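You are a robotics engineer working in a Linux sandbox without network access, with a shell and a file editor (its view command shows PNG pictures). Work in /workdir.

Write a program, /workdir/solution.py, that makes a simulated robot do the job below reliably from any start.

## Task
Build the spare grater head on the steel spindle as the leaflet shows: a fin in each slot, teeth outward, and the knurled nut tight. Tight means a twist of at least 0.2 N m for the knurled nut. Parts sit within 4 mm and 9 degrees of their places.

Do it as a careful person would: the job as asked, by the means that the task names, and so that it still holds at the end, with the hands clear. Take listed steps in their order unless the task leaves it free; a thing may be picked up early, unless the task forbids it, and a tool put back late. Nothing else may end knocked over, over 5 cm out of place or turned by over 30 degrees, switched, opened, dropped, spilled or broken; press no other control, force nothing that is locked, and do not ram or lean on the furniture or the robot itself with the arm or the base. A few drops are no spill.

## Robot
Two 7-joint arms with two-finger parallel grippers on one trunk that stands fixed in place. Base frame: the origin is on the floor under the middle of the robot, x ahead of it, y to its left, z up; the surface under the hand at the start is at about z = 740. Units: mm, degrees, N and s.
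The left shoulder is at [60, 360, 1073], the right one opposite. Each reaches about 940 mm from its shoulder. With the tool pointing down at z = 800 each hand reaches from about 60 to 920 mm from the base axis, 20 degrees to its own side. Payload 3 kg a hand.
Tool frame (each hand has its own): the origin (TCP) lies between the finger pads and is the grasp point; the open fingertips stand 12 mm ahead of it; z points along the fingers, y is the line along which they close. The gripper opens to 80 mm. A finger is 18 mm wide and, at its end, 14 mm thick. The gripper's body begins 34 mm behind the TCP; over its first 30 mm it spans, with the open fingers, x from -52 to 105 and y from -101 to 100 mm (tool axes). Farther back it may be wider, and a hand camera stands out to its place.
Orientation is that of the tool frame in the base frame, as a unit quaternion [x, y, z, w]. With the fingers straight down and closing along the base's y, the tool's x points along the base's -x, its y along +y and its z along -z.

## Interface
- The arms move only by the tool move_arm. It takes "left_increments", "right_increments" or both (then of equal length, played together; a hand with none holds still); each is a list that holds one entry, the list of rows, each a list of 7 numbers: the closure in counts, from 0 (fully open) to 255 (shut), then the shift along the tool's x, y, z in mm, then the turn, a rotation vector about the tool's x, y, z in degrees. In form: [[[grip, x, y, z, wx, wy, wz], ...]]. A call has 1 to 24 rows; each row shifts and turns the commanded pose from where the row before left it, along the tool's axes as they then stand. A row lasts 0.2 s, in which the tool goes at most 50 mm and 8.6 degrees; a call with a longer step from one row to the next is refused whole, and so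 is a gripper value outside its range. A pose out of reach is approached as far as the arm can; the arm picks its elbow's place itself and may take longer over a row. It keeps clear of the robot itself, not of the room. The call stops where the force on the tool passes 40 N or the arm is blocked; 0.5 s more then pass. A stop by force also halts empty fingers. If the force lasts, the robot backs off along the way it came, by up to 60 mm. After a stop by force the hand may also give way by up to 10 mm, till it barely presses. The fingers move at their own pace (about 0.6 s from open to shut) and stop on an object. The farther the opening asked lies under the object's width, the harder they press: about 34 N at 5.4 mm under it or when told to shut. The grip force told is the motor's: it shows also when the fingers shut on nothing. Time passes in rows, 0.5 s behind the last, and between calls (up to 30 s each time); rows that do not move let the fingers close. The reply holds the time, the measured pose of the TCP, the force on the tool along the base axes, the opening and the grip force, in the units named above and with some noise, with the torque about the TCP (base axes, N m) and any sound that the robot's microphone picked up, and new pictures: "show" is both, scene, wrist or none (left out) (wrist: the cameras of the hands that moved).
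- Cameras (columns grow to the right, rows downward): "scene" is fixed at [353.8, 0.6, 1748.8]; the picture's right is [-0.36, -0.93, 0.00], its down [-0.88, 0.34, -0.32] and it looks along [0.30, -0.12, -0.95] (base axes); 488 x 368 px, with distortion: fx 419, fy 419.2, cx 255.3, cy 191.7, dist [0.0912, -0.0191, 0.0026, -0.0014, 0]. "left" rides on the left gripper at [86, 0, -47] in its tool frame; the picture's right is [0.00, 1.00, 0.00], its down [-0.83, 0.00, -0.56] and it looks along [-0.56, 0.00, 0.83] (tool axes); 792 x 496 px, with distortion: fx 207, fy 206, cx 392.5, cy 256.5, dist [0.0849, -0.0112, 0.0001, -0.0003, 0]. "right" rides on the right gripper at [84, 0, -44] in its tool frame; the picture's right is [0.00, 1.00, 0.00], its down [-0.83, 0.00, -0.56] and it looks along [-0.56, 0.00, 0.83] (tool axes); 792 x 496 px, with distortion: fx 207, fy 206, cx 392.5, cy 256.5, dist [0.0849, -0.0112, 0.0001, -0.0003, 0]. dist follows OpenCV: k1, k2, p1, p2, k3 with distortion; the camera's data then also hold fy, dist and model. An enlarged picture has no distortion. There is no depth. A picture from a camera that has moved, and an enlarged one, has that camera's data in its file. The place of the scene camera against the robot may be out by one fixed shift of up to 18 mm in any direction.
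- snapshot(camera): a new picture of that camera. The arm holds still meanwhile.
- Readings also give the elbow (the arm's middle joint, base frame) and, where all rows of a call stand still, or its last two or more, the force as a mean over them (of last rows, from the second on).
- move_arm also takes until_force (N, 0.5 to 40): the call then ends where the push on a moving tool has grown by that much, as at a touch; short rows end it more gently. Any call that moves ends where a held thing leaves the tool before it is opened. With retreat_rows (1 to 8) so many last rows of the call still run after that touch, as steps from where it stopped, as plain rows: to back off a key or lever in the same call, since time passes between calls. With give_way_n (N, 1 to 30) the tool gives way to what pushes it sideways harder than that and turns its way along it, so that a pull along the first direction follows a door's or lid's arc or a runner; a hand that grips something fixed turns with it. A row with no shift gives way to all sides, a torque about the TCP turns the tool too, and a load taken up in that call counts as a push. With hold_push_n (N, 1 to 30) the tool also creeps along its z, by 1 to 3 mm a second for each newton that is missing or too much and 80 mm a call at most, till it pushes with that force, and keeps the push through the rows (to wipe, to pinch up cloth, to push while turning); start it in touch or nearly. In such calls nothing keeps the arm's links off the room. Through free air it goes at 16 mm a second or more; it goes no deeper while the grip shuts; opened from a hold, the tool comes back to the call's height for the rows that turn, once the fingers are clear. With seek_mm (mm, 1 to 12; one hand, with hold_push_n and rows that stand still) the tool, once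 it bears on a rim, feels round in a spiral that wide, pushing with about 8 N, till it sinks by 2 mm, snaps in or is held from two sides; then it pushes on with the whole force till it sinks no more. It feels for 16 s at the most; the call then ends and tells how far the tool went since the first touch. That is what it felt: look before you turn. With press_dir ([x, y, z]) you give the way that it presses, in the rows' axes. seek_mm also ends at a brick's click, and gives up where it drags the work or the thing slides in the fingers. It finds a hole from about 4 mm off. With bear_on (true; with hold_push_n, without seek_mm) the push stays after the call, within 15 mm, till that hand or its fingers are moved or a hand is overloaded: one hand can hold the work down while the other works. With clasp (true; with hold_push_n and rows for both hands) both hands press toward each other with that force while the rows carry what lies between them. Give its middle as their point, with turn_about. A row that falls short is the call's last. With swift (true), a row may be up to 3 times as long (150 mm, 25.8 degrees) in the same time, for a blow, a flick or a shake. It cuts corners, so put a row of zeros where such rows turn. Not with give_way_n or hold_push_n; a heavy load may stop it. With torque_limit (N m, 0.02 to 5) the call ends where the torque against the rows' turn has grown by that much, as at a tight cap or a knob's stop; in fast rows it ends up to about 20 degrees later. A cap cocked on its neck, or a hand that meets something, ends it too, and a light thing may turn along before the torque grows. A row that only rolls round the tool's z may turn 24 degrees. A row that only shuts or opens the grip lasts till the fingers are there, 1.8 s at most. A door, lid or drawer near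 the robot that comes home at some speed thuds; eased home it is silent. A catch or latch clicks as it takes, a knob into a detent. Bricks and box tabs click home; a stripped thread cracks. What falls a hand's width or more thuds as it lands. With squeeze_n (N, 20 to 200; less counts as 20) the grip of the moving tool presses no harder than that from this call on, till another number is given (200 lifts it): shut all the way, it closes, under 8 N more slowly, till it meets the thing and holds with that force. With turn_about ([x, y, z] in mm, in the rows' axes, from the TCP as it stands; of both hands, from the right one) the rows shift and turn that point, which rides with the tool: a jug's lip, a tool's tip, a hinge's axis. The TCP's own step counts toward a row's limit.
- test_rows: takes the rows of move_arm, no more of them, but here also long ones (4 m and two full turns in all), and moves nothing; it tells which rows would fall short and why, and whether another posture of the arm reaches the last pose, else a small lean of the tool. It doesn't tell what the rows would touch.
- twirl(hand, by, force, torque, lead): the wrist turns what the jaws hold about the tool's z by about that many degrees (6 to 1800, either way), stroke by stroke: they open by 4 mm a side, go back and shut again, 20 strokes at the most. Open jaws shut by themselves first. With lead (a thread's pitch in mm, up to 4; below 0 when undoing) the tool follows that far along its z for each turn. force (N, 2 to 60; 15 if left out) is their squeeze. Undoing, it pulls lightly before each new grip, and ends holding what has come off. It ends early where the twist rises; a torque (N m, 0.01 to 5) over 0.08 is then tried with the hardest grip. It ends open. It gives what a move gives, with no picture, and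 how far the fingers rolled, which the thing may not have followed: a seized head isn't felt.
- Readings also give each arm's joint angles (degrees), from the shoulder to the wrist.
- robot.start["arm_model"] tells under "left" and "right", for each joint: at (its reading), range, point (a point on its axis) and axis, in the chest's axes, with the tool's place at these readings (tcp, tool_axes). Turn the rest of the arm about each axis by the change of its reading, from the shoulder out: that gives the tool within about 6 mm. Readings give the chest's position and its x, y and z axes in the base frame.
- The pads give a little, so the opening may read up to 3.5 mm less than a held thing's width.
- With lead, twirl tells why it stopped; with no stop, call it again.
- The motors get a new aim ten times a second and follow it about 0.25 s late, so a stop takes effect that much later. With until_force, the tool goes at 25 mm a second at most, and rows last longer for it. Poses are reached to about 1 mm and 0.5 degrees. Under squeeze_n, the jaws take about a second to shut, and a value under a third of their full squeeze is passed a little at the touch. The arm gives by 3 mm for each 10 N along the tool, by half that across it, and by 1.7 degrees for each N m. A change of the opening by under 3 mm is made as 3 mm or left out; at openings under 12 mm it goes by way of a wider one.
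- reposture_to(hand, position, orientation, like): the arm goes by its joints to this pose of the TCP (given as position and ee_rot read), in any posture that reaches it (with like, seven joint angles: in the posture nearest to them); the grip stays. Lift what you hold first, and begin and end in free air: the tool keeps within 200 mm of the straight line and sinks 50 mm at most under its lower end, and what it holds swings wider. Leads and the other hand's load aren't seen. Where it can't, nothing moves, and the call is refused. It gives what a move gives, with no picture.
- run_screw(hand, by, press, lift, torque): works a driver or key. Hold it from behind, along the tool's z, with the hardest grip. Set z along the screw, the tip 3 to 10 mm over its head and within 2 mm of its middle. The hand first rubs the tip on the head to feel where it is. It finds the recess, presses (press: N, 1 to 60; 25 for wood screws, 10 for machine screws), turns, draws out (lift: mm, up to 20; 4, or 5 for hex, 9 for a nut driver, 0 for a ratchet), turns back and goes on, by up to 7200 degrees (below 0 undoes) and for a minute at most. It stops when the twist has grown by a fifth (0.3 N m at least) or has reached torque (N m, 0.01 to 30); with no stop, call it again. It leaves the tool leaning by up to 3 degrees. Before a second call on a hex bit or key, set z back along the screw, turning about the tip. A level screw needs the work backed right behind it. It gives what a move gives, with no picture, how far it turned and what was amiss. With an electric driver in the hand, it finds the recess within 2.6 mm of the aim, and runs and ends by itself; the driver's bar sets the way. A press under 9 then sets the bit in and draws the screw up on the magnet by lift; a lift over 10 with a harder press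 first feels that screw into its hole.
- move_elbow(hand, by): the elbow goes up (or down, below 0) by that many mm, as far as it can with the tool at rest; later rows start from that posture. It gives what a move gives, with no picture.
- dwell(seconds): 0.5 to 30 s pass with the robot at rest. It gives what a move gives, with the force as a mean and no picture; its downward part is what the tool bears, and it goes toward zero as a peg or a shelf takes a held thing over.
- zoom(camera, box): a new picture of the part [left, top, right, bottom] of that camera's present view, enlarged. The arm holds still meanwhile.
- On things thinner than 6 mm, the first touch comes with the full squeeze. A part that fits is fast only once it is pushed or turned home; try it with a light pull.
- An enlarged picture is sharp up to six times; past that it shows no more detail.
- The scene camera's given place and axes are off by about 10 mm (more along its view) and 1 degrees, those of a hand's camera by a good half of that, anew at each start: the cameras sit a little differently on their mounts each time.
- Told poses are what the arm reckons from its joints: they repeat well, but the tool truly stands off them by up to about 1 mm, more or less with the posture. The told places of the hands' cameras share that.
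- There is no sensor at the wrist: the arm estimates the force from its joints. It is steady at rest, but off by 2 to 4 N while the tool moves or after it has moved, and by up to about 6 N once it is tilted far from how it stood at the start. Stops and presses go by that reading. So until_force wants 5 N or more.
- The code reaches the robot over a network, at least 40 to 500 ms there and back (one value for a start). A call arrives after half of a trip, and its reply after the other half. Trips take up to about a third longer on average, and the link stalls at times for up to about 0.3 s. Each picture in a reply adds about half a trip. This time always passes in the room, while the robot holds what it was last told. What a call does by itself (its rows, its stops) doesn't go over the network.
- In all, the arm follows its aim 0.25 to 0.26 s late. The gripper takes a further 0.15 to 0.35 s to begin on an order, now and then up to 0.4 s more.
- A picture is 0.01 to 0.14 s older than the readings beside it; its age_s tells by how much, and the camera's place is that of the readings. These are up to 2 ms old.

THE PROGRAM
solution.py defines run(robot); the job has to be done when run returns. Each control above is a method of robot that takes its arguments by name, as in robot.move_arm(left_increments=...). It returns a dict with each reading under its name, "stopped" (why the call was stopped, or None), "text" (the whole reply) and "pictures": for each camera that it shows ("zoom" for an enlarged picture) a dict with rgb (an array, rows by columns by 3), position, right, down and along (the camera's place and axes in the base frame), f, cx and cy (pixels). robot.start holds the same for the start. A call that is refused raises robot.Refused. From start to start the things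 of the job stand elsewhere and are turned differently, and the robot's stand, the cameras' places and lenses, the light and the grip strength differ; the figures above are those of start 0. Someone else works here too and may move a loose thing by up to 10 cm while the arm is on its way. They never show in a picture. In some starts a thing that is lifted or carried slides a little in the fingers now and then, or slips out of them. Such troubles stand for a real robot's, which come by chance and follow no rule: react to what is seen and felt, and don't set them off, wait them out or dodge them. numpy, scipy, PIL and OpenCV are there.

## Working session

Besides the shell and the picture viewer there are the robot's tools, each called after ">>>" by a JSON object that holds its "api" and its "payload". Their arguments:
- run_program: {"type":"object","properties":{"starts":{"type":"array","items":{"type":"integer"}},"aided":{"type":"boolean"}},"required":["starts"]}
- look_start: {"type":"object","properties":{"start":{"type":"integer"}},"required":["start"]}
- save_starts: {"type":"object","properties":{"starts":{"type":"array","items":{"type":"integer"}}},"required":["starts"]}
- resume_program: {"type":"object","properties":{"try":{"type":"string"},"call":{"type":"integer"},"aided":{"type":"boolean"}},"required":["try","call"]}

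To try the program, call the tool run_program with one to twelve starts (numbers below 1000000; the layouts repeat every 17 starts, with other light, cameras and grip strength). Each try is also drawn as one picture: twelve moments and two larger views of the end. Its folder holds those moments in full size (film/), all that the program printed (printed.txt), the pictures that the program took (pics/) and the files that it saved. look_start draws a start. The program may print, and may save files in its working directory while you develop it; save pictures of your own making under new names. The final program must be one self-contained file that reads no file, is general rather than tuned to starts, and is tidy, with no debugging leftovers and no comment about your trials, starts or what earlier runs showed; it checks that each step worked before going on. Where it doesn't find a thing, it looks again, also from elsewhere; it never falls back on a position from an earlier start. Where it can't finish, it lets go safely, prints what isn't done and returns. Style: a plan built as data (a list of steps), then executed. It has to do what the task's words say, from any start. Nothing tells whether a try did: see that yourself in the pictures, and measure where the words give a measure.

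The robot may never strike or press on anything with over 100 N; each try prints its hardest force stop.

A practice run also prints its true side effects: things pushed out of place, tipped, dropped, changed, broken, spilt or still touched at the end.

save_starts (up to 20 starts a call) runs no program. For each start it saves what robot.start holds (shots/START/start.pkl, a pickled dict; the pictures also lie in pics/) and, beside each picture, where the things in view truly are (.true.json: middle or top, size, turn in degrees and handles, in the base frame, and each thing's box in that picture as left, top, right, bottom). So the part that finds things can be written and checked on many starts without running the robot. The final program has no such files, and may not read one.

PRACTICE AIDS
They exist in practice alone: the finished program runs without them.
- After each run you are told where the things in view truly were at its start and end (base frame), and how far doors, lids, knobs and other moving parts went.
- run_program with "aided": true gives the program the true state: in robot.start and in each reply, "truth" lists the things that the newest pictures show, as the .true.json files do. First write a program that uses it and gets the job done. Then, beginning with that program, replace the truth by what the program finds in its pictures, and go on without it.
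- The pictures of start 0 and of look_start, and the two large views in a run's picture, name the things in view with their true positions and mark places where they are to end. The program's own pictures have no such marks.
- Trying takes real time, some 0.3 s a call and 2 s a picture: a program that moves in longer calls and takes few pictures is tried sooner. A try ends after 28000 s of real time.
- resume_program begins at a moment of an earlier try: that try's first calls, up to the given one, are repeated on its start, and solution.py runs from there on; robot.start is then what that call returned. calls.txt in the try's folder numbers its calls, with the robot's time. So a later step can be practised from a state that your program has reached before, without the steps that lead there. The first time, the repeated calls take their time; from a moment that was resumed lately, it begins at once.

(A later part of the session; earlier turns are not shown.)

```bash
cd /workdir/dev; ls; ls src; wc -l src/*.py; cat src/a_geometry.py src/b_hand.py
```

```text
base.py
base2.py
build.sh
collect.py
ed.py
fit0.py
layouts.py
lib.py
mont.py
pics.py
rec.py
show.sh
src
sum.py
t1.py
t10.py
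t11.py
t12.py
t13.py
t14.py
t15.py
t16.py
t17.py
t18.py
t19.py
t2.py
t20.py
t21.py
t3.py
t4.py
t5.py
t6.py
t7.py
t8.py
t9.py
x_drop.py
x_head.py
x_look.py
x_pinch.py
a_geometry.py
b_hand.py
c_shapes.py
d_fit.py
e_map.py
f_bench.py
g_cell.py
h_job.py
   92 src/a_geometry.py
  253 src/b_hand.py
  119 src/c_shapes.py
  106 src/d_fit.py
  158 src/e_map.py
  113 src/f_bench.py
  120 src/g_cell.py
  500 src/h_job.py
 1461 total
"""Builds the spare grater head on the steel spindle, guided by the two hand cameras.

Lengths are in mm and angles in degrees.  A tool pose is [x, y, z, yaw, lean]: at yaw 0 the
camera is on the robot's side of the fingers, and a positive lean raises the camera.
"""
from contextlib import suppress
from copy import copy
from dataclasses import dataclass
from functools import cached_property
from itertools import product

import cv2
import numpy as np
from scipy.optimize import least_squares
from scipy.spatial.transform import Rotation


class Trouble(Exception):
    """Something did not go as planned; the step may be tried again."""


class NoWay(Trouble):
    """No pose was found that is both clear and in reach."""


# ---------------------------------------------------------------- geometry

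def frame(place=(0, 0, 0), yaw=0.0, pitch=0.0):
    T = np.eye(4)
    cy, sy, cp, sp = (f(np.radians(a)) for a in (yaw, pitch) for f in (np.cos, np.sin))
    T[:3, :3] = [[cy * cp, -sy, cy * sp], [sy * cp, cy, sy * sp], [-sp, 0, cp]]
    T[:3, 3] = place
    return T


def frame_of(axes, place):
    u, _, vt = np.linalg.svd(axes)
    T = frame(place)
    T[:3, :3] = u @ vt
    return T


def nudge(step):
    """The frame of a shift followed by a rotation vector."""
    T = frame(step[:3])
    T[:3, :3] = cv2.Rodrigues(np.radians(step[3:6]))[0]
    return T


def inverse(T):
    return np.linalg.inv(T)


def carry(T, points):
    return np.asarray(points, float) @ T[:3, :3].T + T[:3, 3]


def tool_frame(pose):
    return frame(pose[:3], pose[3], 180 + pose[4])


def yaw_of(T):
    return np.degrees(np.arctan2(-T[0, 1], T[1, 1]))


def heading(yaw):
    return frame(yaw=yaw)[:3, 0]


def bearing(vector):
    return np.degrees(np.arctan2(vector[1], vector[0]))


def wrap(angle, period=360.0):
    return (angle + period / 2) % period - period / 2


def raised(pose, by):
    return pose + [0, 0, by, 0, 0]


def lattice(low, high, spacing=8.0):
    """Points that fill a box."""
    axes = [np.linspace(a, b, int(np.ceil((b - a) / spacing)) + 1) for a, b in zip(low, high)]
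    return np.stack(np.meshgrid(*axes), -1).reshape(-1, 3)


def pose_for(point, in_tool, yaw, lean):
    """The tool pose that brings a point of the tool frame to a point of the room."""
    return np.r_[point - carry(tool_frame([0, 0, 0, yaw, lean]), in_tool), yaw, lean]


# ---------------------------------------------------------------- cameras and arms

def camera_frame(picture):
    return frame_of(np.stack([picture[k] for k in ('right', 'down', 'along')], 1), picture['position'])


class Lens:
    def __init__(self, picture):
        self.size = np.array(picture['rgb'].shape[1::-1])
        self.focal = np.array([picture['f'], picture.get('fy', picture['f'])])
        self.centre = np.array([picture['cx'], picture['cy']])
        self.distortion = np.array(picture.get('dist', np.zeros(5)), float)

    def pixels(self, points):
        """Where points of the camera frame show; points behind the camera land far outside."""
        xy = points[..., :2] / np.maximum(points[..., 2:], 1e-3)
        if self.distortion.any():
            k1, k2, p1, p2, _ = self.distortion
            x, y = xy[..., 0], xy[..., 1]
            r2 = np.minimum(x * x + y * y, 5.0)
            scale = 1 + k1 * r2 + k2 * r2 * r2 + 2 * (p1 * y + p2 * x)
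            xy = np.stack([x * scale + p2 * r2, y * scale + p1 * r2], -1)
        return xy * self.focal + self.centre

    def rays(self, pixels):
        xy = (pixels - self.centre) / self.focal
        for _ in range(12):
            rays = np.concatenate([xy, np.ones_like(xy[..., :1])], -1)
            xy = xy + 0.8 * (pixels - self.pixels(rays)) / self.focal
        return rays

    def inside(self, pixels, border=0):
        return ((pixels >= border) & (pixels <= self.size - 1 - border)).all(-1)


class View:
    """A picture of a hand camera, with the place of the tool when it was taken."""

    def __init__(self, hand, picture):
        self.hand = hand
        self.rgb = picture['rgb']
        self.lens = Lens(picture)
        self.tool = camera_frame(picture) @ inverse(hand.told_mount)
        self.opening = hand.opening
        self.shade = cv2.GaussianBlur(np.sqrt(self.rgb.astype(np.float32) * 255), (0, 0), 1.1)

    @cached_property
    def edge_tensor(self):
        """At half size: the edges' doubled angles as vectors, of length one where they are strong."""
        small = cv2.GaussianBlur(self.shade, (0, 0), 1.3)[::2, ::2]
        gy, gx = np.gradient(small, axis=(0, 1))
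        tensor = np.stack([(gx * gx - gy * gy).sum(2), 2 * (gx * gy).sum(2)], 2)
        return tensor / ((gx * gx + gy * gy).sum(2, keepdims=True) + 30)

    @property
    def camera(self):
        return self.tool @ self.hand.mount

    def pixels(self, points):
        return self.lens.pixels(carry(inverse(self.camera), points))

    def on_level(self, pixels, z):
        """Where the lines of sight through these pixels meet a level plane."""
        rays = self.lens.rays(np.asarray(pixels, float)) @ self.camera[:3, :3].T
        eye = self.camera[:3, 3]
        return eye + rays * (z - eye[2]) / np.minimum(rays[..., 2:], -1e-3)


def finger_points(opening, closed):
    """Points of the tool frame that the fingers sweep as they shut."""
    one = np.vstack([lattice((-7, closed / 2, 12), (7, opening / 2 + 14, 12), 4),
                     lattice((-9, closed / 2, -6), (9, opening / 2 + 14, 10), 4),
                     lattice((-10, closed / 2, -34), (10, opening / 2 + 26, -14))])
    return np.vstack([one, one * [1, -1, 1]])


FLANGE = (0, 0, -207)
BALL = np.array([p for p in lattice([-1] * 3, [1] * 3, 0.2) if p @ p < 1.01 and p[2] < 0.01])
BODY = np.vstack([lattice((-24, -102, -100), (24, 102, -34)), lattice((-52, -21, -85), (-24, 21, -45)),
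                  lattice((-30, 0, -155), (30, 96, -100)), lattice((-16, -102, -118), (16, 0, -100)),
                  *(50 * BALL[BALL[:, 2] > -0.01] - [0, 0, z] for z in range(105, 260, 20))])


class Hand:
    ROW_SHIFT, ROW_TURN, MOST_ROWS = 45.0, 8.0, 24

    def __init__(self, robot, side):
        self.robot, self.side = robot, side
        self.reading = robot.start
        picture = robot.start['pictures'].get(side) or robot.snapshot(camera=side)['pictures'][side]
        self.lens = Lens(picture)
        self.told_mount = inverse(self.tool) @ camera_frame(picture)
        self.mount = self.told_mount
        self.shoulder = np.add(robot.start['chest position'], robot.start['arm_model'][side]['point'][0])
        self.outward = np.sign(self.shoulder[1])
        self.roll_range = np.sort(-self.outward * np.array(robot.start['arm_model'][side]['range'][6]))
        self.grip = 0
        self.hold = None
        self.pad_views = []
        self.table_tint = None
        self.pose = np.zeros(5)
        self.resync()

    @property
    def tool(self):
        return frame_of(Rotation.from_quat(self.reading[self.side + '_ee_rot']).as_matrix(),
                        self.reading[self.side + '_position'])

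    @property
    def opening(self):
        return self.reading[self.side + '_opening']

    def wrist(self, pose):
        """The middle of the wrist and the angle of its last joint, for an elbow that is up."""
        tool = tool_frame(pose)
        flange = carry(tool, FLANGE)
        x, y, _ = (self.shoulder + [0, 0, 200] - flange) @ tool[:3, :3]
        upright = bearing(pose[:3] - self.shoulder) - pose[3]
        return flange + 88 * tool[:3, :2] @ (x, y) / np.hypot(x, y), upright + wrap(bearing((x, -y)) - upright)

    def bend(self, pose):
        """By how much the tool points down from the forearm.  Near nothing, the wrist may turn over."""
        arm = self.wrist(pose)[0] - self.shoulder
        out, stretch = heading(bearing(arm)), np.linalg.norm(arm)
        slope = np.arccos(min(1, (stretch ** 2 + 393 ** 2 - 327 ** 2) / (2 * 393 * stretch))) - np.arcsin(arm[2] / stretch)
        along = tool_frame(pose)[:3, 2]
        return np.degrees(np.arctan2(-along[2], along @ out) - slope) - 12

    def strain(self, pose):
        """How near a pose is to the arm's limits; it is out of reach above one."""
        wrist, roll = self.wrist(pose)
        low, high = self.roll_range
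        stretch = np.linalg.norm(wrist - self.shoulder)
        return max(stretch / 717, 260 / stretch, 1 - self.bend(pose) / 150, abs(2 * roll - low - high) / (high - low - 12))

    def yaws(self, point, step, first=0.0):
        """Of the yaws so many degrees apart, those that the last joint may allow at a point."""
        low, high = bearing(point - self.shoulder) - np.flip(self.roll_range)
        return np.arange(low + (first - low) % step, high, step)

    def outline(self, pose, extra):
        """Points of the room that the hand and the forearm take up, with further ones of the tool frame."""
        eye = self.mount[:3, 3]
        camera = np.vstack([eye + lattice((-16, -16, -20), (20, 16, 14)), np.linspace((28, 0, -103), eye, 10)])
        wrist = self.wrist(pose)[0]
        forearm = [70 * BALL + wrist + share * (self.shoulder + [0, 0, 100] - wrist) for share in (0, 0.15, 0.3)]
        return np.vstack([carry(tool_frame(pose), np.vstack([BODY * [1, self.outward, 1], camera, extra])), *forearm])

    def can_follow(self, poses):
        turns = np.linalg.norm(np.diff([self.pose, *poses], axis=0)[:, 3:], axis=1)
        step = max(30, turns.sum() / (self.MOST_ROWS - len(poses)))
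        frames = [tool_frame(p) for a, b, turn in zip([self.pose, *poses], poses, turns)
                  for p in np.linspace(a, b, 2 + int(turn / step))[1:]]
        self.verdict = self.robot.test_rows(**{self.side + '_increments': [self.rows(frames)]})['text']
        return 'every row is in reach' in self.verdict

    @property
    def measured_pose(self):
        tool = self.tool
        yaw = self.pose[3] + wrap(yaw_of(tool) - self.pose[3])
        return np.r_[tool[:3, 3], yaw, np.degrees(np.arctan2(-tool[:3, 2] @ heading(yaw), -tool[2, 2]))]

    def resync(self):
        """Takes the measured pose as the commanded one, as the robot does after a stop."""
        self.aim, self.pose = self.tool, self.measured_pose

    def rows(self, frames):
        steps = [inverse(a) @ b for a, b in zip([self.aim] + frames, frames)]
        return [[self.grip, *map(float, T[:3, 3]),
                 *map(float, Rotation.from_matrix(T[:3, :3]).as_rotvec(degrees=True))] for T in steps]

    def send(self, rows, **options):
        """Plays rows.  Tells what cut them short, if anything did."""
        self.reading = self.robot.move_arm(**{self.side + '_increments': [rows]}, **options)
        if 'left the tool' in (self.reading['stopped'] or '') or self.hold and self.opening < 0.4:
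            log('SLIP', getattr(self.hold.thing, 'name', 'fin') if self.hold else None, self.tool[:3, 3], self.reading['clock'])  #DEV
            self.hold = None
            raise Trouble(f'what the {self.side} hand held has slipped out')
        return self.reading['stopped'] or next((key for key in self.reading if 'out of reach' in key), None)

    def move(self, goal, shift=ROW_SHIFT, **options):
        """Goes straight to a pose.  Tells what cut the way short, if anything did."""
        span = goal - self.pose
        count = max(np.linalg.norm(span[:3]) / shift, np.linalg.norm(span[3:]) / self.ROW_TURN, 1)
        poses = np.linspace(self.pose, goal, int(np.ceil(count)) + 1)[1:]
        for first in range(0, len(poses), self.MOST_ROWS):
            batch = poses[first:first + self.MOST_ROWS]
            hindrance = self.send(self.rows([tool_frame(pose) for pose in batch]), **options)
            if hindrance:
                return hindrance
            self.aim, self.pose = tool_frame(batch[-1]), batch[-1]
        return None

    def go(self, goal, shift=ROW_SHIFT):
        hindrance = self.move(goal, shift)
        if hindrance:
            self.resync()
            raise Trouble(f'the {self.side} arm was held up ({hindrance})')

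    def settle(self, pose, point=(0, 0, 0), swing=1.5, within=0.25):
        """Brings a point of the tool to where this pose has it.

        The joints stick on very short moves, so each correction comes in anew from above and aside.
        """
        aim = pose
        for _ in range(4):
            self.go(aim + [0, swing, 3, 0, 0], shift=12)
            self.go(aim, shift=1.5)
            miss = carry(tool_frame(pose), point) - carry(self.tool, point)
            log('   settle', miss)  #DEV
            if np.hypot(*miss[:2]) < within:
                break
            aim = aim + [*miss, 0, 0]

    def sink(self, by, shift=2.0):
        """Goes down by so much, or till it touches something.  Tells whether it went all the way."""
        hindrance = self.move(raised(self.pose, -by), shift, until_force=6)
        if hindrance:
            self.pose = raised(self.pose, self.tool[2, 3] - self.pose[2])
            self.aim = tool_frame(self.pose)
        return not hindrance

    def rise(self, by, shift=ROW_SHIFT):
        self.go(raised(self.pose, by), shift)

    def raise_elbow(self):
        """Lifts the elbow if it has drifted to one side."""
        aside = heading(bearing(self.pose[:3] - self.shoulder) + 90) @ (self.reading[self.side + '_elbow'] - self.shoulder)
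        if abs(aside) > 50:
            self.reading = self.robot.move_elbow(hand=self.side, by=200)
            log('elbow', aside, heading(bearing(self.pose[:3] - self.shoulder) + 90) @ (self.reading[self.side + '_elbow'] - self.shoulder))  #DEV

    def jaws(self, opening):
        self.grip = int(round(255 * (1 - opening / 80)))
        self.send([[self.grip, 0, 0, 0, 0, 0, 0]])

    def release(self, opening):
        self.jaws(opening)
        self.hold = None

    def snapshot(self):
        return View(self, self.robot.snapshot(camera=self.side)['pictures'][self.side])

    def zoom(self, points):
        """An enlarged picture that holds these points of the room."""
        pixels = self.lens.pixels(carry(inverse(self.tool @ self.mount), points))
        low, high = pixels.min(0), pixels.max(0)
        size = self.lens.size * np.clip(((high - low + 6) / self.lens.size).max(), 1 / 6, 0.9)
        corner = np.clip((low + high - size) / 2, 0, self.lens.size - 1 - size)
        box = [int(v) for v in (*corner, *(corner + size))]
        return View(self, self.robot.zoom(camera=self.side, box=box)['pictures']['zoom'])
```

```bash
cd /workdir/dev; cat src/c_shapes.py src/d_fit.py src/e_map.py
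```

```text
# ---------------------------------------------------------------- shapes
# A shape gives the edges that an eye sees of it: rows of a point and the edge's direction.

def line(a, b, spacing=1.5):
    a, b = np.array(a, float), np.array(b, float)
    count = max(2, int(np.linalg.norm(b - a) / spacing))
    points = a + (np.arange(count)[:, None] + 0.5) / count * (b - a)
    return np.hstack([points, np.tile((b - a) / np.linalg.norm(b - a), (count, 1))])


def ring(radius, z):
    a = np.linspace(0, 2 * np.pi, int(18 + 3 * radius), endpoint=False)
    return np.stack([radius * np.cos(a), radius * np.sin(a), z + 0 * a, -np.sin(a), np.cos(a), 0 * a], 1)


def path(corners, spacing=1.5):
    return np.vstack([line(a, b, spacing) for a, b in zip(corners, corners[1:])])


def rectangle(half_x, half_y, z, spacing=1.5):
    return path([(i * half_x, j * half_y, z) for i, j in ((1, 1), (-1, 1), (-1, -1), (1, -1), (1, 1))], spacing)


def moved(T, edges):
    return np.hstack([carry(T, edges[:, :3]), edges[:, 3:] @ T[:3, :3].T])


class Turned:
    """A body of revolution about z: its (radius, z) profile from the bottom up, and further edges."""

    def __init__(self, profile, *marks):
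        self.profile = np.array(profile, float)
        self.marks = marks
        self.radius, self.height = self.profile.max(0)

    def flanks(self, eye):
        for (r0, z0), (r1, z1) in zip(self.profile, self.profile[1:]):
            if z1 - z0 > 2:
                cosine = (r0 + (r1 - r0) / (z1 - z0) * (eye[2] - z0)) / np.hypot(*eye[:2])
                for side in (-1, 1) if abs(cosine) < 1 else ():
                    out = heading(bearing(eye) + side * np.degrees(np.arccos(cosine)))
                    yield line(r0 * out + [0, 0, z0], r1 * out + [0, 0, z1])

    def edges(self, eye):
        edges = np.vstack([*(ring(r, z) for r, z in self.profile), *self.flanks(eye), *self.marks])
        sight = eye - edges[:, :3]
        steps = np.arange(1.0, 90.0, 1.5)[:, None, None]
        x, y, z = (edges[:, :3] + steps * sight / np.linalg.norm(sight, axis=1, keepdims=True)).T
        radius = np.interp(z, self.profile[:, 1], self.profile[:, 0], left=0, right=0)
        return edges[~(np.hypot(x, y) < radius - 0.15).any(1)]


class Flat:
    """A shape whose edges are the same from wherever it is seen."""

    def __init__(self, *marks):
        self.marks = np.vstack(marks)

    def edges(self, eye):
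        return self.marks


def pads(opening):
    """The sharp edges of both finger pads, in the tool frame."""
    edges = np.vstack([line((-8.7, 2.5, -6.6), (-8.7, 7.5, -6.6), 0.5), line((-6, 8.02, -7), (7, 8.02, -7)),
                       line((8.77, 9.4, -6), (8.77, 9.4, 6), 0.8), line((6.75, 7.5, 10.1), (6.75, 2.5, 10.1), 0.5)])
    edges[:, 1] += opening / 2
    shape = Flat(edges, edges * [1, -1, 1, 1, -1, 1])
    shape.on_fingers = True
    return shape


SLOT_EDGES = path([(14, 1.23, 14), (23.7, 1.23, 14), (23.7, -1.23, 14), (14, -1.23, 14)])
STAND_SHAPE = Turned([(13.9, 11.6), (13.9, 43.9), (4.5, 44), (4.5, 64), (12, 64.05), (12, 68.1)], rectangle(39.95, 39.95, 10.6, 3))
PLATE_SHAPE = Turned([(29.05, 0), (29.05, 4)], ring(7.5, 4))
HUB_SHAPE = Turned([(27.95, 0.4), (27.8, 14)], rectangle(5.57, 5.57, 14), *(moved(frame(yaw=a), SLOT_EDGES) for a in range(0, 360, 45)))
CAP_SHAPE = Turned([(20.5, 0), (20.5, 11.9), (12, 18)], ring(3.2, 18))
WASHER_SHAPE = Turned([(11, 0), (11, 2.5)], ring(3.35, 2.5))
NUT_SHAPE = Turned([(7.5, 0), (7.5, 4.2), (13.5, 4.25), (13.5, 15.5)], ring(12.4, 15.55))

FIN_OUTLINE = np.array([(13, 0), (13, 10.4), (17.5, 10.5), (20, 13.3), (22.5, 16.5), (24.2, 20.2), (25.4, 24), (25.8, 28.3),
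                        (25.4, 32.3), (24.4, 36.3), (22.6, 40), (20.5, 43.5), (17.3, 46.3), (13.8, 48.5), (10, 49.5),
                        (5, 50), (5, 56), (0, 56)])


class Fin:
    """The edges of a fin down to that height.  Its origin is the foot of its spine, and its teeth point along x."""

    def __init__(self, lowest):
        rim = np.vstack([FIN_OUTLINE, (0, 0), FIN_OUTLINE[0]])
        sides = [path(np.insert(rim, 1, y, axis=1)) for y in (-0.75, 0.75)]
        ends = [line((u, -0.4, v), (u, 0.4, v), 0.08) for u, v in FIN_OUTLINE[[0, -1]]]
        edges = np.vstack(sides + ends)
        self.marks = edges[edges[:, 2] >= lowest]

    def edges(self, eye):
        sight, (x, y, _), along = eye - self.marks[:, :3], self.marks[:, :3].T, self.marks[:, 3:]
        rim_shows = sight[:, 0] * along[:, 2] - sight[:, 2] * along[:, 0] >= 0
        return self.marks[rim_shows | (y * eye[1] > 3)]


class Holder:
    """The fin holder with a fin in one of its slots."""

    def __init__(self, slot):
        self.slot = slot

    def edges(self, eye):
        near = 25 * np.sign(eye[0])
        return np.vstack([rectangle(24.8, 154.8, 14, 2), line((near, -155, 0.3), (near, 155, 0.3), 2),
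                          moved(self.slot, Fin(11).edges(carry(inverse(self.slot), eye)))])


def spindle_shape(lowest):
    """The spindle down to that height above the table."""
    thread = [(2.9, max(lowest, 134.05)), (2.9, 157), (2, 158)]
    return Turned([(4.8, lowest), (4.8, 134)] + thread if lowest < 134 else thread)


# ---------------------------------------------------------------- fitting shapes to pictures

class Sight:
    """The edges of a shape as one picture should show them, and the edges found near them."""

    def __init__(self, view, shape, seen_as):
        self.view = view
        edges = shape.edges(inverse(seen_as)[:3, 3])
        points = carry(seen_as, edges[:, :3])
        pixels = view.lens.pixels(points)
        along = view.lens.pixels(carry(seen_as, edges[:, :3] + 0.1 * edges[:, 3:])) - pixels
        shown = view.lens.inside(pixels, 4)
        if not getattr(shape, 'on_fingers', False):
            shown &= ~behind_fingers(view, points)
        self.points, self.pixels = edges[shown, :3], pixels[shown]
        self.along = along[shown] / np.linalg.norm(along[shown], axis=1, keepdims=True)
        self.across = self.along[:, ::-1] * [1, -1]
        if len(self.points) < 12:
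            raise Trouble('a thing is out of view')

    def hunt(self, reach):
        """The shift of the whole outline, up to so many pixels, that lies best on edges; and how well."""
        tensor = self.view.edge_tensor
        steps = np.arange(-(reach // 2), reach // 2 + 1, dtype=int)
        every = slice(None, None, len(self.points) // 200 + 1)
        u, v = np.rint(self.pixels[every] / 2).astype(int).T
        nx, ny = self.across[every].T
        rows = np.clip(v + steps[:, None, None], 0, tensor.shape[0] - 1)
        columns = np.clip(u + steps[None, :, None], 0, tensor.shape[1] - 1)
        weights = np.stack([nx * nx - ny * ny, 2 * nx * ny], 1).astype(np.float32)
        score = np.einsum('abnk,nk->ab', tensor[rows, columns], weights) / len(u)
        row, column = np.unravel_index(score.argmax(), score.shape)
        return 2.0 * np.array([steps[column], steps[row]]), score.max()

    def match(self, reach, shift=0.0):
        """Finds the sharpest edge across each point, rather a near one than a far one."""
        offsets = np.arange(-reach - 2, reach + 2.1, 0.5)
        grid = (self.pixels + shift)[:, None] + offsets[:, None] * self.across[:, None]
        strips = [(grid + t * self.along[:, None]).astype(np.float32) for t in (-2, 0, 2)]
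        profile = np.mean([cv2.remap(self.view.shade, g, None, cv2.INTER_LINEAR, borderMode=cv2.BORDER_REPLICATE)
                           for g in strips], 0)
        slope = np.linalg.norm(profile[:, 4:] - profile[:, :-4], axis=2)
        peak = (slope[:, 1:-1] >= slope[:, :-2]) & (slope[:, 1:-1] >= slope[:, 2:])
        best = (slope[:, 1:-1] * peak * np.exp(-0.5 * (offsets[3:-3] / reach) ** 2)).argmax(1)
        each = np.arange(len(best))
        before, at, after = (slope[each, best + k] for k in range(3))
        fine = np.clip(0.25 * (before - after) / np.minimum(before - 2 * at + after, -1e-6), -0.5, 0.5)
        self.found = self.pixels + shift + (offsets[best + 3] + fine)[:, None] * self.across
        self.weight = peak[each, best] * np.clip((at - 2) / 8, 0, 1)

    def misses(self, seen_as):
        return ((self.view.lens.pixels(carry(seen_as, self.points)) - self.found) * self.across).sum(1)


def behind_fingers(view, points):
    """Which points of the camera frame the fingers or the gripper's body hide."""
    eye, points = view.hand.mount[:3, 3], carry(view.hand.mount, points)
    hidden = np.zeros(len(points), bool)
    for x in (20, 10, 5, 0, -5, -10):
        share = (eye[0] - x) / np.maximum(eye[0] - points[:, 0], 1e-6)
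        _, y, z = (eye + share[:, None] * (points - eye)).T
        out = abs(y) - view.opening / 2
        finger = (x < 15) & (z < 12.6) & (out > -0.4) & (out < 15.5 + np.clip(-6 - z, 0, 13))
        hidden |= (share < 1) & (finger | (z < -33) & (abs(y) < 106))
    return hidden


def fit(scene, start, spread, hunt=0, reaches=(8, 5, 3)):
    """Adjusts numbers till the shapes of a scene lie on the edges of their pictures.

    scene(numbers) lists (view, shape, the shape's frame in the camera frame); spread tells how far
    each number may be from its start.  Gives the numbers and the least share of edges found.
    """
    start, spread = np.array(start, float), np.array(spread, float)
    numbers, strayed = start, np.zeros(len(start))
    for stage, reach in enumerate(reaches):
        sights = [Sight(*entry) for entry in scene(numbers)]
        for sight in sights:
            sight.match(reach, sight.hunt(hunt)[0] if hunt and not stage else 0.0)

        def residuals(scaled):
            misses = np.concatenate([s.weight * s.misses(entry[2]) for s, entry in zip(sights, scene(start + scaled * spread))])
            soft = reach / 4 if stage else 10.0
            return np.r_[np.sign(misses) * soft * np.sqrt(np.log1p((misses / soft) ** 2)) / 2, scaled]

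        strayed = least_squares(residuals, strayed, max_nfev=25, xtol=1e-4).x
        numbers = start + spread * strayed
    shares = [np.mean((abs(s.misses(entry[2])) < 1.5) & (s.weight > 0.25)) for s, entry in zip(sights, scene(numbers))]
    return numbers, min(shares)


def measure(views, shape, guess, spread, hunt=30):
    """Where a shape is, and the share of its edges that show there.

    The spread is that of a nudge of the guess.  The arm is a little off its told place in each
    picture; the last picture counts as the true one.
    """
    def scene(numbers):
        place, slack = guess @ nudge(numbers), [*numbers[6:].reshape(-1, 3), np.zeros(3)]
        return [(view, shape, inverse(view.camera) @ frame(astray) @ place) for view, astray in zip(views, slack)]

    spread = spread + [0.2] * 3 * (len(views) - 1)
    numbers, share = fit(scene, np.zeros(len(spread)), spread, hunt)
    return guess @ nudge(numbers), share


# ---------------------------------------------------------------- the table from above

CELL, CORNER, CELLS = 2.0, np.array([250.0, -640.0]), (400, 540)
GRID = CORNER + CELL * np.stack(np.indices(CELLS), -1)

# log(red / green) and log(blue / green), counted from the table's own
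COLOURS = {'table': (0, 0), 'blue': (-0.11, 0.62), 'gold': (0.47, -0.56), 'red': (1.19, 0.1),
           'pine': (0.45, -0.16), 'walnut': (0.62, -0.06), 'white': (0.3, 0.15)}


def chroma(rgb):
    logs = np.log(rgb.astype(np.float32) + 8)
    return logs[..., [0, 2]] - logs[..., [1]]


def colours_at(view, points):
    pixels = view.pixels(points).astype(np.float32)
    return cv2.remap(view.rgb, pixels.reshape(-1, points.shape[-2], 2), None, cv2.INTER_LINEAR, borderMode=cv2.BORDER_REPLICATE)


def part_colour(view, points):
    """Which of the parts' colours these points show."""
    tint = np.median(chroma(colours_at(view, points)[0]), 0) - view.hand.table_tint
    return min(('blue', 'gold', 'red'), key=lambda name: np.linalg.norm(tint - COLOURS[name]))


def box(half_x, half_y, x=0.0):
    return np.array([(x + i * half_x, j * half_y, 0) for i, j in ((1, 1), (-1, 1), (-1, -1), (1, -1))], float)


def disc(radius):
    return ring(radius, 0)[:, :3]


def cells_of(points):
    return tuple(np.clip(np.rint((points[..., :2] - CORNER) / CELL).astype(int), 0, np.subtract(CELLS, 1)).T)


def paint(image, points, value, corner=CORNER):
    cells = np.rint((points[:, 1::-1] - corner[::-1]) / CELL * 16).astype(np.int32)
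    return cv2.fillConvexPoly(image, cv2.convexHull(cells), value, shift=4)


def kernel(radius):
    steps = np.arange(-int(radius / CELL), int(radius / CELL) + 1)
    return (np.hypot(steps, steps[:, None]) <= radius / CELL + 0.3).astype(np.uint8)


def patches(mask):
    """A mask without its specks and gaps."""
    mask = cv2.morphologyEx(mask.astype(np.uint8), cv2.MORPH_OPEN, np.ones((2, 2), np.uint8))
    return cv2.morphologyEx(mask, cv2.MORPH_CLOSE, kernel(16)) > 0


class TopView:
    """A wide picture laid out on the table, with a colour name's index for each cell."""

    def __init__(self, view, table):
        self.eye, self.level = view.camera[:3, 3], table + 10
        points = carry(inverse(view.camera), np.dstack([GRID, np.full(CELLS, self.level)]).reshape(-1, 3))
        pixels = view.lens.pixels(points).reshape(*CELLS, 2).astype(np.float32)
        hidden = cv2.dilate(behind_fingers(view, points).reshape(CELLS).astype(np.uint8), kernel(2))
        self.seen = cv2.erode((view.lens.inside(pixels) & (hidden == 0)).astype(np.uint8), kernel(8)) > 0
        rgb = cv2.GaussianBlur(cv2.remap(view.rgb, pixels, None, cv2.INTER_LINEAR, borderMode=cv2.BORDER_REPLICATE), (0, 0), 0.7)
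        tint = chroma(rgb)
        view.hand.table_tint = np.median(tint[self.seen & (tint[..., 0] < -0.1) & (tint[..., 1] < 0.1)], 0)
        self.colour = np.argmin([((tint - view.hand.table_tint - c) ** 2).sum(-1) for c in COLOURS.values()], 0)
        light = np.log(rgb.mean(-1) + 8)
        self.busy = (self.colour > 0) | (abs(light - cv2.GaussianBlur(light, (0, 0), 3)) > 0.1)
        self.bare = (self.seen & ~patches(self.busy)).astype(np.uint8)

    def empty_at(self, z):
        """The cells where a line of sight to the bare table passes at this height."""
        stretch = (self.eye[2] - self.level) / (self.eye[2] - z)
        shift = (1 - stretch) * (self.eye[1::-1] - CORNER[::-1]) / CELL
        return cv2.warpAffine(self.bare, np.c_[stretch * np.eye(2), shift], CELLS[::-1], flags=cv2.WARP_INVERSE_MAP) > 0

    def past(self, blocks, margin):
        """The cells that are seen and not covered by these blocks."""
        covered = np.zeros(CELLS, np.uint8)
        for foot, top in blocks:
            stretch = (self.eye[2] - self.level) / max(self.eye[2] - top, 50)
            paint(covered, np.vstack([foot, self.eye + (foot - self.eye) * stretch]), 1)
        return self.seen & (cv2.dilate(covered, kernel(margin)) == 0)


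def colour_share(tops, names):
    """For each cell, the share of the pictures that show one of these colours there."""
    wanted = [list(COLOURS).index(name) for name in names]
    count = sum(top.seen & np.isin(top.colour, wanted) for top in tops)
    return (count / np.maximum(sum(top.seen for top in tops), 1)).astype(np.float32)


def table_top(tops):
    """The cells beyond the table's near edge."""
    cloth = cv2.erode((colour_share(tops, ['table']) > 0.9).astype(np.uint8), kernel(6))
    return np.logical_or.accumulate(cloth, 0)


def likely_places(tops, outline, colours, yaws=(0,)):
    """The frames where a patch of this outline and these colours stands out, the best first.

    The first colour is the thing's own; in the others it may show where it shines.
    """
    own = 0.4 * (colour_share(tops, colours[:1]) > 0.3) + 0.6 * colour_share(tops, colours)
    foreign = colour_share(tops, [*colours, 'white'])
    half = int(np.linalg.norm(outline, axis=1).max() / CELL) + 9
    scores = []
    for yaw in yaws:
        patch = paint(np.zeros((2 * half + 1,) * 2, np.uint8), carry(frame(yaw=yaw), outline), 1, -np.full(2, half * CELL))
        band = cv2.dilate(patch, kernel(14)) - cv2.dilate(patch, kernel(4))
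        scores.append(cv2.filter2D(own, -1, patch / patch.sum()) - cv2.filter2D(foreign, -1, band / band.sum()))
    best, turn = np.max(scores, 0), np.argmax(scores, 0)
    peaks = np.argwhere(table_top(tops) & (best > 0.2) & (best >= cv2.dilate(best, kernel(20))))
    log('  peaks', colours[0], sorted({round(float(best[tuple(p)]), 2) for p in peaks})[::-1][:3])  #DEV
    return [frame((*GRID[i, j], 0), yaws[turn[i, j]]) for i, j in sorted(peaks, key=lambda p: -best[tuple(p)])]


def clutter_heights(tops, blocks, stand):
    """A height for each cell that is neither bare table nor a known block.

    Things count as rising away from the robot as the leaflets do, unless a camera sees past them.
    All but the leaflets, which are white and behind the spindle's stand, count as a cup's height taller.
    """
    table = stand[2, 3]
    seen = [top.past(blocks, 18) for top in tops]
    busy = patches(np.any([top.busy & s for top, s in zip(tops, seen)], 0))
    white = patches(np.any([(top.colour == list(COLOURS).index('white')) & s for top, s in zip(tops, seen)], 0))
    paper = white & (GRID[..., 0] > stand[0, 3] + 40)
    extra = np.where(cv2.dilate(paper.astype(np.uint8), kernel(16)), 4, 60)
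    rows = np.arange(CELLS[0])[:, None]
    busy &= (rows > 50) | np.logical_or.accumulate(~busy, 0)
    depth = CELL * (rows - np.maximum.accumulate(np.where(busy, -200, rows), 0))
    heights = busy * np.minimum(extra + 1.75 * depth, 300)
    for height in range(10, 130, 10):
        empty = np.any([top.empty_at(table + height) for top in tops], 0)
        heights[empty] = np.minimum(heights, np.maximum(extra, height))[empty]
    return (table + heights).astype(np.float32)


class Heights:
    """How high things stand on the table, widened by each of several margins."""
    MARGINS = (2, 4, 6, 10, 16)

    def __init__(self, clutter, blocks):
        heights = clutter
        for foot, top in blocks:
            heights = np.maximum(heights, paint(np.zeros(CELLS, np.float32), foot, float(top)))
        self.widened = np.stack([cv2.dilate(heights, kernel(m)) + m / 4 for m in self.MARGINS], -1)

    def lift_needed(self, points):
        """For each margin, by how much the points have to rise to be clear."""
        return (self.widened[cells_of(points)] - points[:, 2:]).max(0)

    def clearance(self, points):
        return max([m for m, lift in zip(self.MARGINS, self.lift_needed(points)) if lift <= 0], default=0)
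```

```bash
cd /workdir/dev; cat src/f_bench.py src/g_cell.py
```

```text
# ---------------------------------------------------------------- the things of the job

@dataclass(frozen=True)
class Part:
    """A round part that goes on the spindle.  Heights are those of its underside above the table."""
    name: str
    shape: Turned
    colours: tuple
    lies_at: float      # where it is found
    seat: float         # where it ends
    let_go: float       # the lowest that the hand can take it
    toe: float          # how far the fingertips stay above its underside
    leans: tuple        # of the tool, with which it can go on the spindle
    keyed: bool = False


PLATE = Part('brass plate', PLATE_SHAPE, ('gold', 'pine'), 18, 68, 78, -6, (38, 44))
HUB = Part('slotted hub', HUB_SHAPE, ('blue',), 0, 72, 81, 3.5, (38, 44), keyed=True)
CAP = Part('nose cap', CAP_SHAPE, ('blue',), 0, 128, 128, 2.5, (0, 10, 20, 30))
WASHER = Part('red washer', WASHER_SHAPE, ('red',), 18, 146, 152, -4.5, (0, 10, 20, 30, 38, 44))
NUT = Part('knurled nut', NUT_SHAPE, ('gold', 'pine'), 0, 148, 154, 3.5, (0,))
PARTS = (PLATE, HUB, CAP, WASHER, NUT)

TIP = 158.0                                 # the spindle's end above the table
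FIN_IN_HUB = frame((10, 0, 4))
SLOT_ANGLES = (0, 90, 180, 270, 45, 135, 225, 315)
HOLDER_SLOTS = [frame((-6.5, y, 4)) for y in range(-133, 134, 38)]
FIXTURES = {'holder': (box(25, 155), ('pine',), range(90, 270, 2), 14),
            'stand': (box(40, 40), ('pine',), range(-45, 45, 5), 12),
            'rest': (box(75, 40), ('walnut', 'gold', 'red'), range(-90, 90, 4), 8),
            'drain disc': (disc(46), ('white',), (0,), 31)}


class Bench:
    """What is known of the table: where things are, and how far the head is built."""

    def __init__(self):
        self.table = 740.0
        self.places = {}            # the frames of the fixtures and of the parts that lie about
        self.mounted = []
        self.fins = list(range(len(HOLDER_SLOTS)))
        self.filled = []
        self.hub = None             # its frame once it is on the spindle
        self.clutter = None
        self.surveys = 0

    def read(self, views):
        """Finds the things in wide pictures."""
        tops = [TopView(view, self.table) for view in views]
        self.places = {name: self.places[name] for name in ('stand',) if name in self.places}
        for name, (outline, colours, yaws, _) in FIXTURES.items():
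            if name not in self.places:
                self.adopt(name, likely_places(tops, outline, colours, yaws), 0)
        if 'stand' not in self.places:
            raise Trouble('the spindle is not to be seen')
        for part in PARTS:
            if part not in self.mounted:
                self.adopt(part, likely_places(tops, disc(part.shape.radius), part.colours), part.lies_at)
        self.clutter = clutter_heights(tops, self.blocks(), self.places['stand'])

    def adopt(self, thing, candidates, height):
        """Takes the best place for a thing that no other has taken."""
        taken = np.zeros(CELLS, np.uint8)
        for foot, _ in self.blocks(without=['rest'] * (height > 0)):
            paint(taken, foot, 1)
        for place in candidates:
            if not cv2.dilate(taken, kernel(6))[cells_of(place[:, 3])]:
                self.places[thing] = frame((0, 0, self.table + height)) @ place
                return

    def place_of(self, thing):
        if thing not in self.places:
            raise Trouble(f'the {getattr(thing, "name", thing)} is not to be seen')
        return self.places[thing]

    def fingers_fit(self, part, yaw):
        """The washer lies on a bar along its rest; the fingers have to straddle that."""
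        return part is not WASHER or abs(wrap(yaw - yaw_of(self.place_of('rest')), 180)) < 28

    def blocks(self, without=()):
        """The known things as (footprint, top)."""
        shapes = {name: [(outline, top)] for name, (outline, _, _, top) in FIXTURES.items()}
        shapes.update({part: [(disc(part.shape.radius + 1), part.shape.height + 4 * (part is NUT))] for part in PARTS})
        shapes['stand'] += [(box(16, 68), 7), (disc(14), 68)]
        if 'spindle' not in without:
            shapes['stand'] += [(disc(5), TIP), *((disc(p.shape.radius), p.seat + p.shape.height + 4) for p in self.mounted)]
            shapes['stand'] += [(disc(radius), top) for radius, top in ((37, 116), (31, 126), (24, 133)) if self.filled]
        if 'fins' not in without:
            shapes['holder'] += [(carry(HOLDER_SLOTS[fin], box(14, 2, 13)), 60) for fin in self.fins]
        return [(carry(place, outline), place[2, 3] + top) for thing, place in self.places.items()
                if thing not in without for outline, top in shapes[thing]]

    def heights(self, without=()):
        return Heights(self.clutter, self.blocks(without))

    def foreseen(self, part):
        """The bench as it will be when this part's turn has come."""
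        later = copy(self)
        later.mounted = PARTS[:PARTS.index(part)]
        later.places = {thing: place for thing, place in self.places.items() if thing not in later.mounted}
        if HUB in later.mounted:
            later.fins, later.filled = [], SLOT_ANGLES
        return later

    def free_spots(self):
        """Places on the near part of the table, those with the most room round them first."""
        bare = self.heights().widened[..., 0] < self.table + 3
        room = cv2.distanceTransform(bare.astype(np.uint8), cv2.DIST_L2, 5)
        near = max(420, self.places['stand'][0, 3] - 320)
        spots = lattice((near, -330, self.table), (near + 240, 90, self.table), 30)
        return sorted(spots, key=lambda spot: -room[cells_of(spot)])[:8]


# ---------------------------------------------------------------- moving about

@dataclass
class Hold:
    """How a thing sits in a hand: its origin in the tool frame, the lean that makes it upright,
    and its yaw less the tool's."""
    thing: object
    numbers: np.ndarray
    bulk: np.ndarray

    @classmethod
    def of(cls, thing, pose, place, bulk):
        x, _, z = carry(inverse(tool_frame(pose)), place[:3, 3])
        return cls(thing, np.array([x, 0, z, pose[4], yaw_of(place) - pose[3]]), bulk)

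    @staticmethod
    def frame_for(numbers):
        return frame(numbers[:3], 0, -180 - numbers[3]) @ frame(yaw=numbers[4])

    @property
    def frame(self):
        return self.frame_for(self.numbers)

    @property
    def points(self):
        return carry(self.frame, self.bulk)

    def pose(self, origin, yaw):
        return pose_for(origin, self.numbers[:3], yaw, self.numbers[3])


@dataclass
class Way:
    """A way to do something: the hand travels to the first pose and goes straight to the others."""
    hand: Hand
    poses: list
    fingers: np.ndarray
    rank: float = 0
    thing: object = None

    @cached_property
    def strain(self):
        return max(map(self.hand.strain, self.poses))


class Cell:
    """Both hands and the table.  One hand works at a time; the other waits at its side."""
    WAITING = {'right': np.array([470.0, -330, 1100, 0, 0]), 'left': np.array([470.0, 370, 1100, 0, 0])}
    EASY_REACH = (500.0, 620.0)

    def __init__(self, robot):
        self.robot = robot
        self.hands = [Hand(robot, side) for side in ('right', 'left')]
        self.bench = Bench()

    def drawn_in(self, hand, pose):
        """The pose shifted so that the wrist is at an easy distance from the shoulder."""
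        out = (carry(tool_frame(pose), FLANGE) - hand.shoulder) * [1, 1, 0]
        reach = np.linalg.norm(out)
        return pose + [*(out * (np.clip(reach, *self.EASY_REACH) / reach - 1)), 0, 0]

    def route(self, hand, goal):
        """Poses that lead up, over everything and down to a goal.  Large turns are made at an easy reach."""
        stops = [hand.pose, goal]
        turn = np.linalg.norm((goal - hand.pose)[3:])
        if turn > 30:
            stops[1:1] = [self.drawn_in(hand, pose) for pose in np.linspace(hand.pose, goal, 2 + int(turn / 70))]
        level = 1060
        if self.bench.clutter is not None:
            heights = self.bench.heights()
            extra = finger_points(hand.opening, hand.opening)
            extra = np.vstack([extra, hand.hold.points]) if hand.hold else extra
            level = 10 + max(pose[2] + heights.lift_needed(hand.outline(pose, extra))[3]
                             for a, b in zip(stops, stops[1:])
                             for pose in np.linspace(a, b, 2 + int(np.linalg.norm((b - a) * [1, 1, 0, 2, 2]) / 25)))
        poses = [hand.pose, *(raised(pose, max(0, level - pose[2])) for pose in stops), goal]
        return [b for a, b in zip(poses, poses[1:]) if np.linalg.norm(b - a) > 0.01]

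    def follow(self, hand, goal):
        for leg, pose in enumerate(self.route(hand, goal)):
            if leg:
                hand.raise_elbow()
                hand.resync()
            hand.go(pose)

    def park(self, hand):
        if np.linalg.norm(hand.pose - self.WAITING[hand.side]) > 10:
            self.follow(hand, self.WAITING[hand.side])

    def other(self, hand):
        return self.hands[hand is self.hands[0]]

    def travel(self, hand, goal):
        self.park(self.other(hand))
        self.follow(hand, goal)
        log('at', hand.side, goal, hand.reading[hand.side + '_joint angles'], hand.reading['clock'])  #DEV

    def clearance(self, way, heights):
        """The room left round the hand all along a way; none if it is out of reach."""
        hand = way.hand
        if way.strain > 1:
            return 0
        points = np.vstack([hand.outline(pose, way.fingers) for pose in way.poses])
        ahead, aside, above = (points - self.WAITING[self.other(hand).side][:3]).T
        return 0 if ((ahead < 130) & (aside * hand.outward < 125) & (above > -60)).any() else heights.clearance(points)

    def choose(self, ways, heights, what):
        """The best of these ways that is clear and that the arm can follow."""
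        rated = [(self.clearance(way, heights), way) for way in ways]
        rated = sorted((entry for entry in rated if entry[0]),
                       key=lambda entry: (-min(entry[0], 6), entry[1].rank, max(0.8, entry[1].strain) - entry[0] / 200))
        for _, way in rated[:15]:
            self.park(self.other(way.hand))
            if way.hand.can_follow(self.route(way.hand, way.poses[0]) + way.poses[1:]):
                log('chose', what, way.hand.side, way.poses[-1], 'clear', _, 'of', len(rated), 'strain', way.strain)  #DEV
                return way
            log('  rejected', way.hand.side, way.poses[-1], way.hand.verdict)  #DEV
        raise NoWay(f'there is no clear way to {what}')
```

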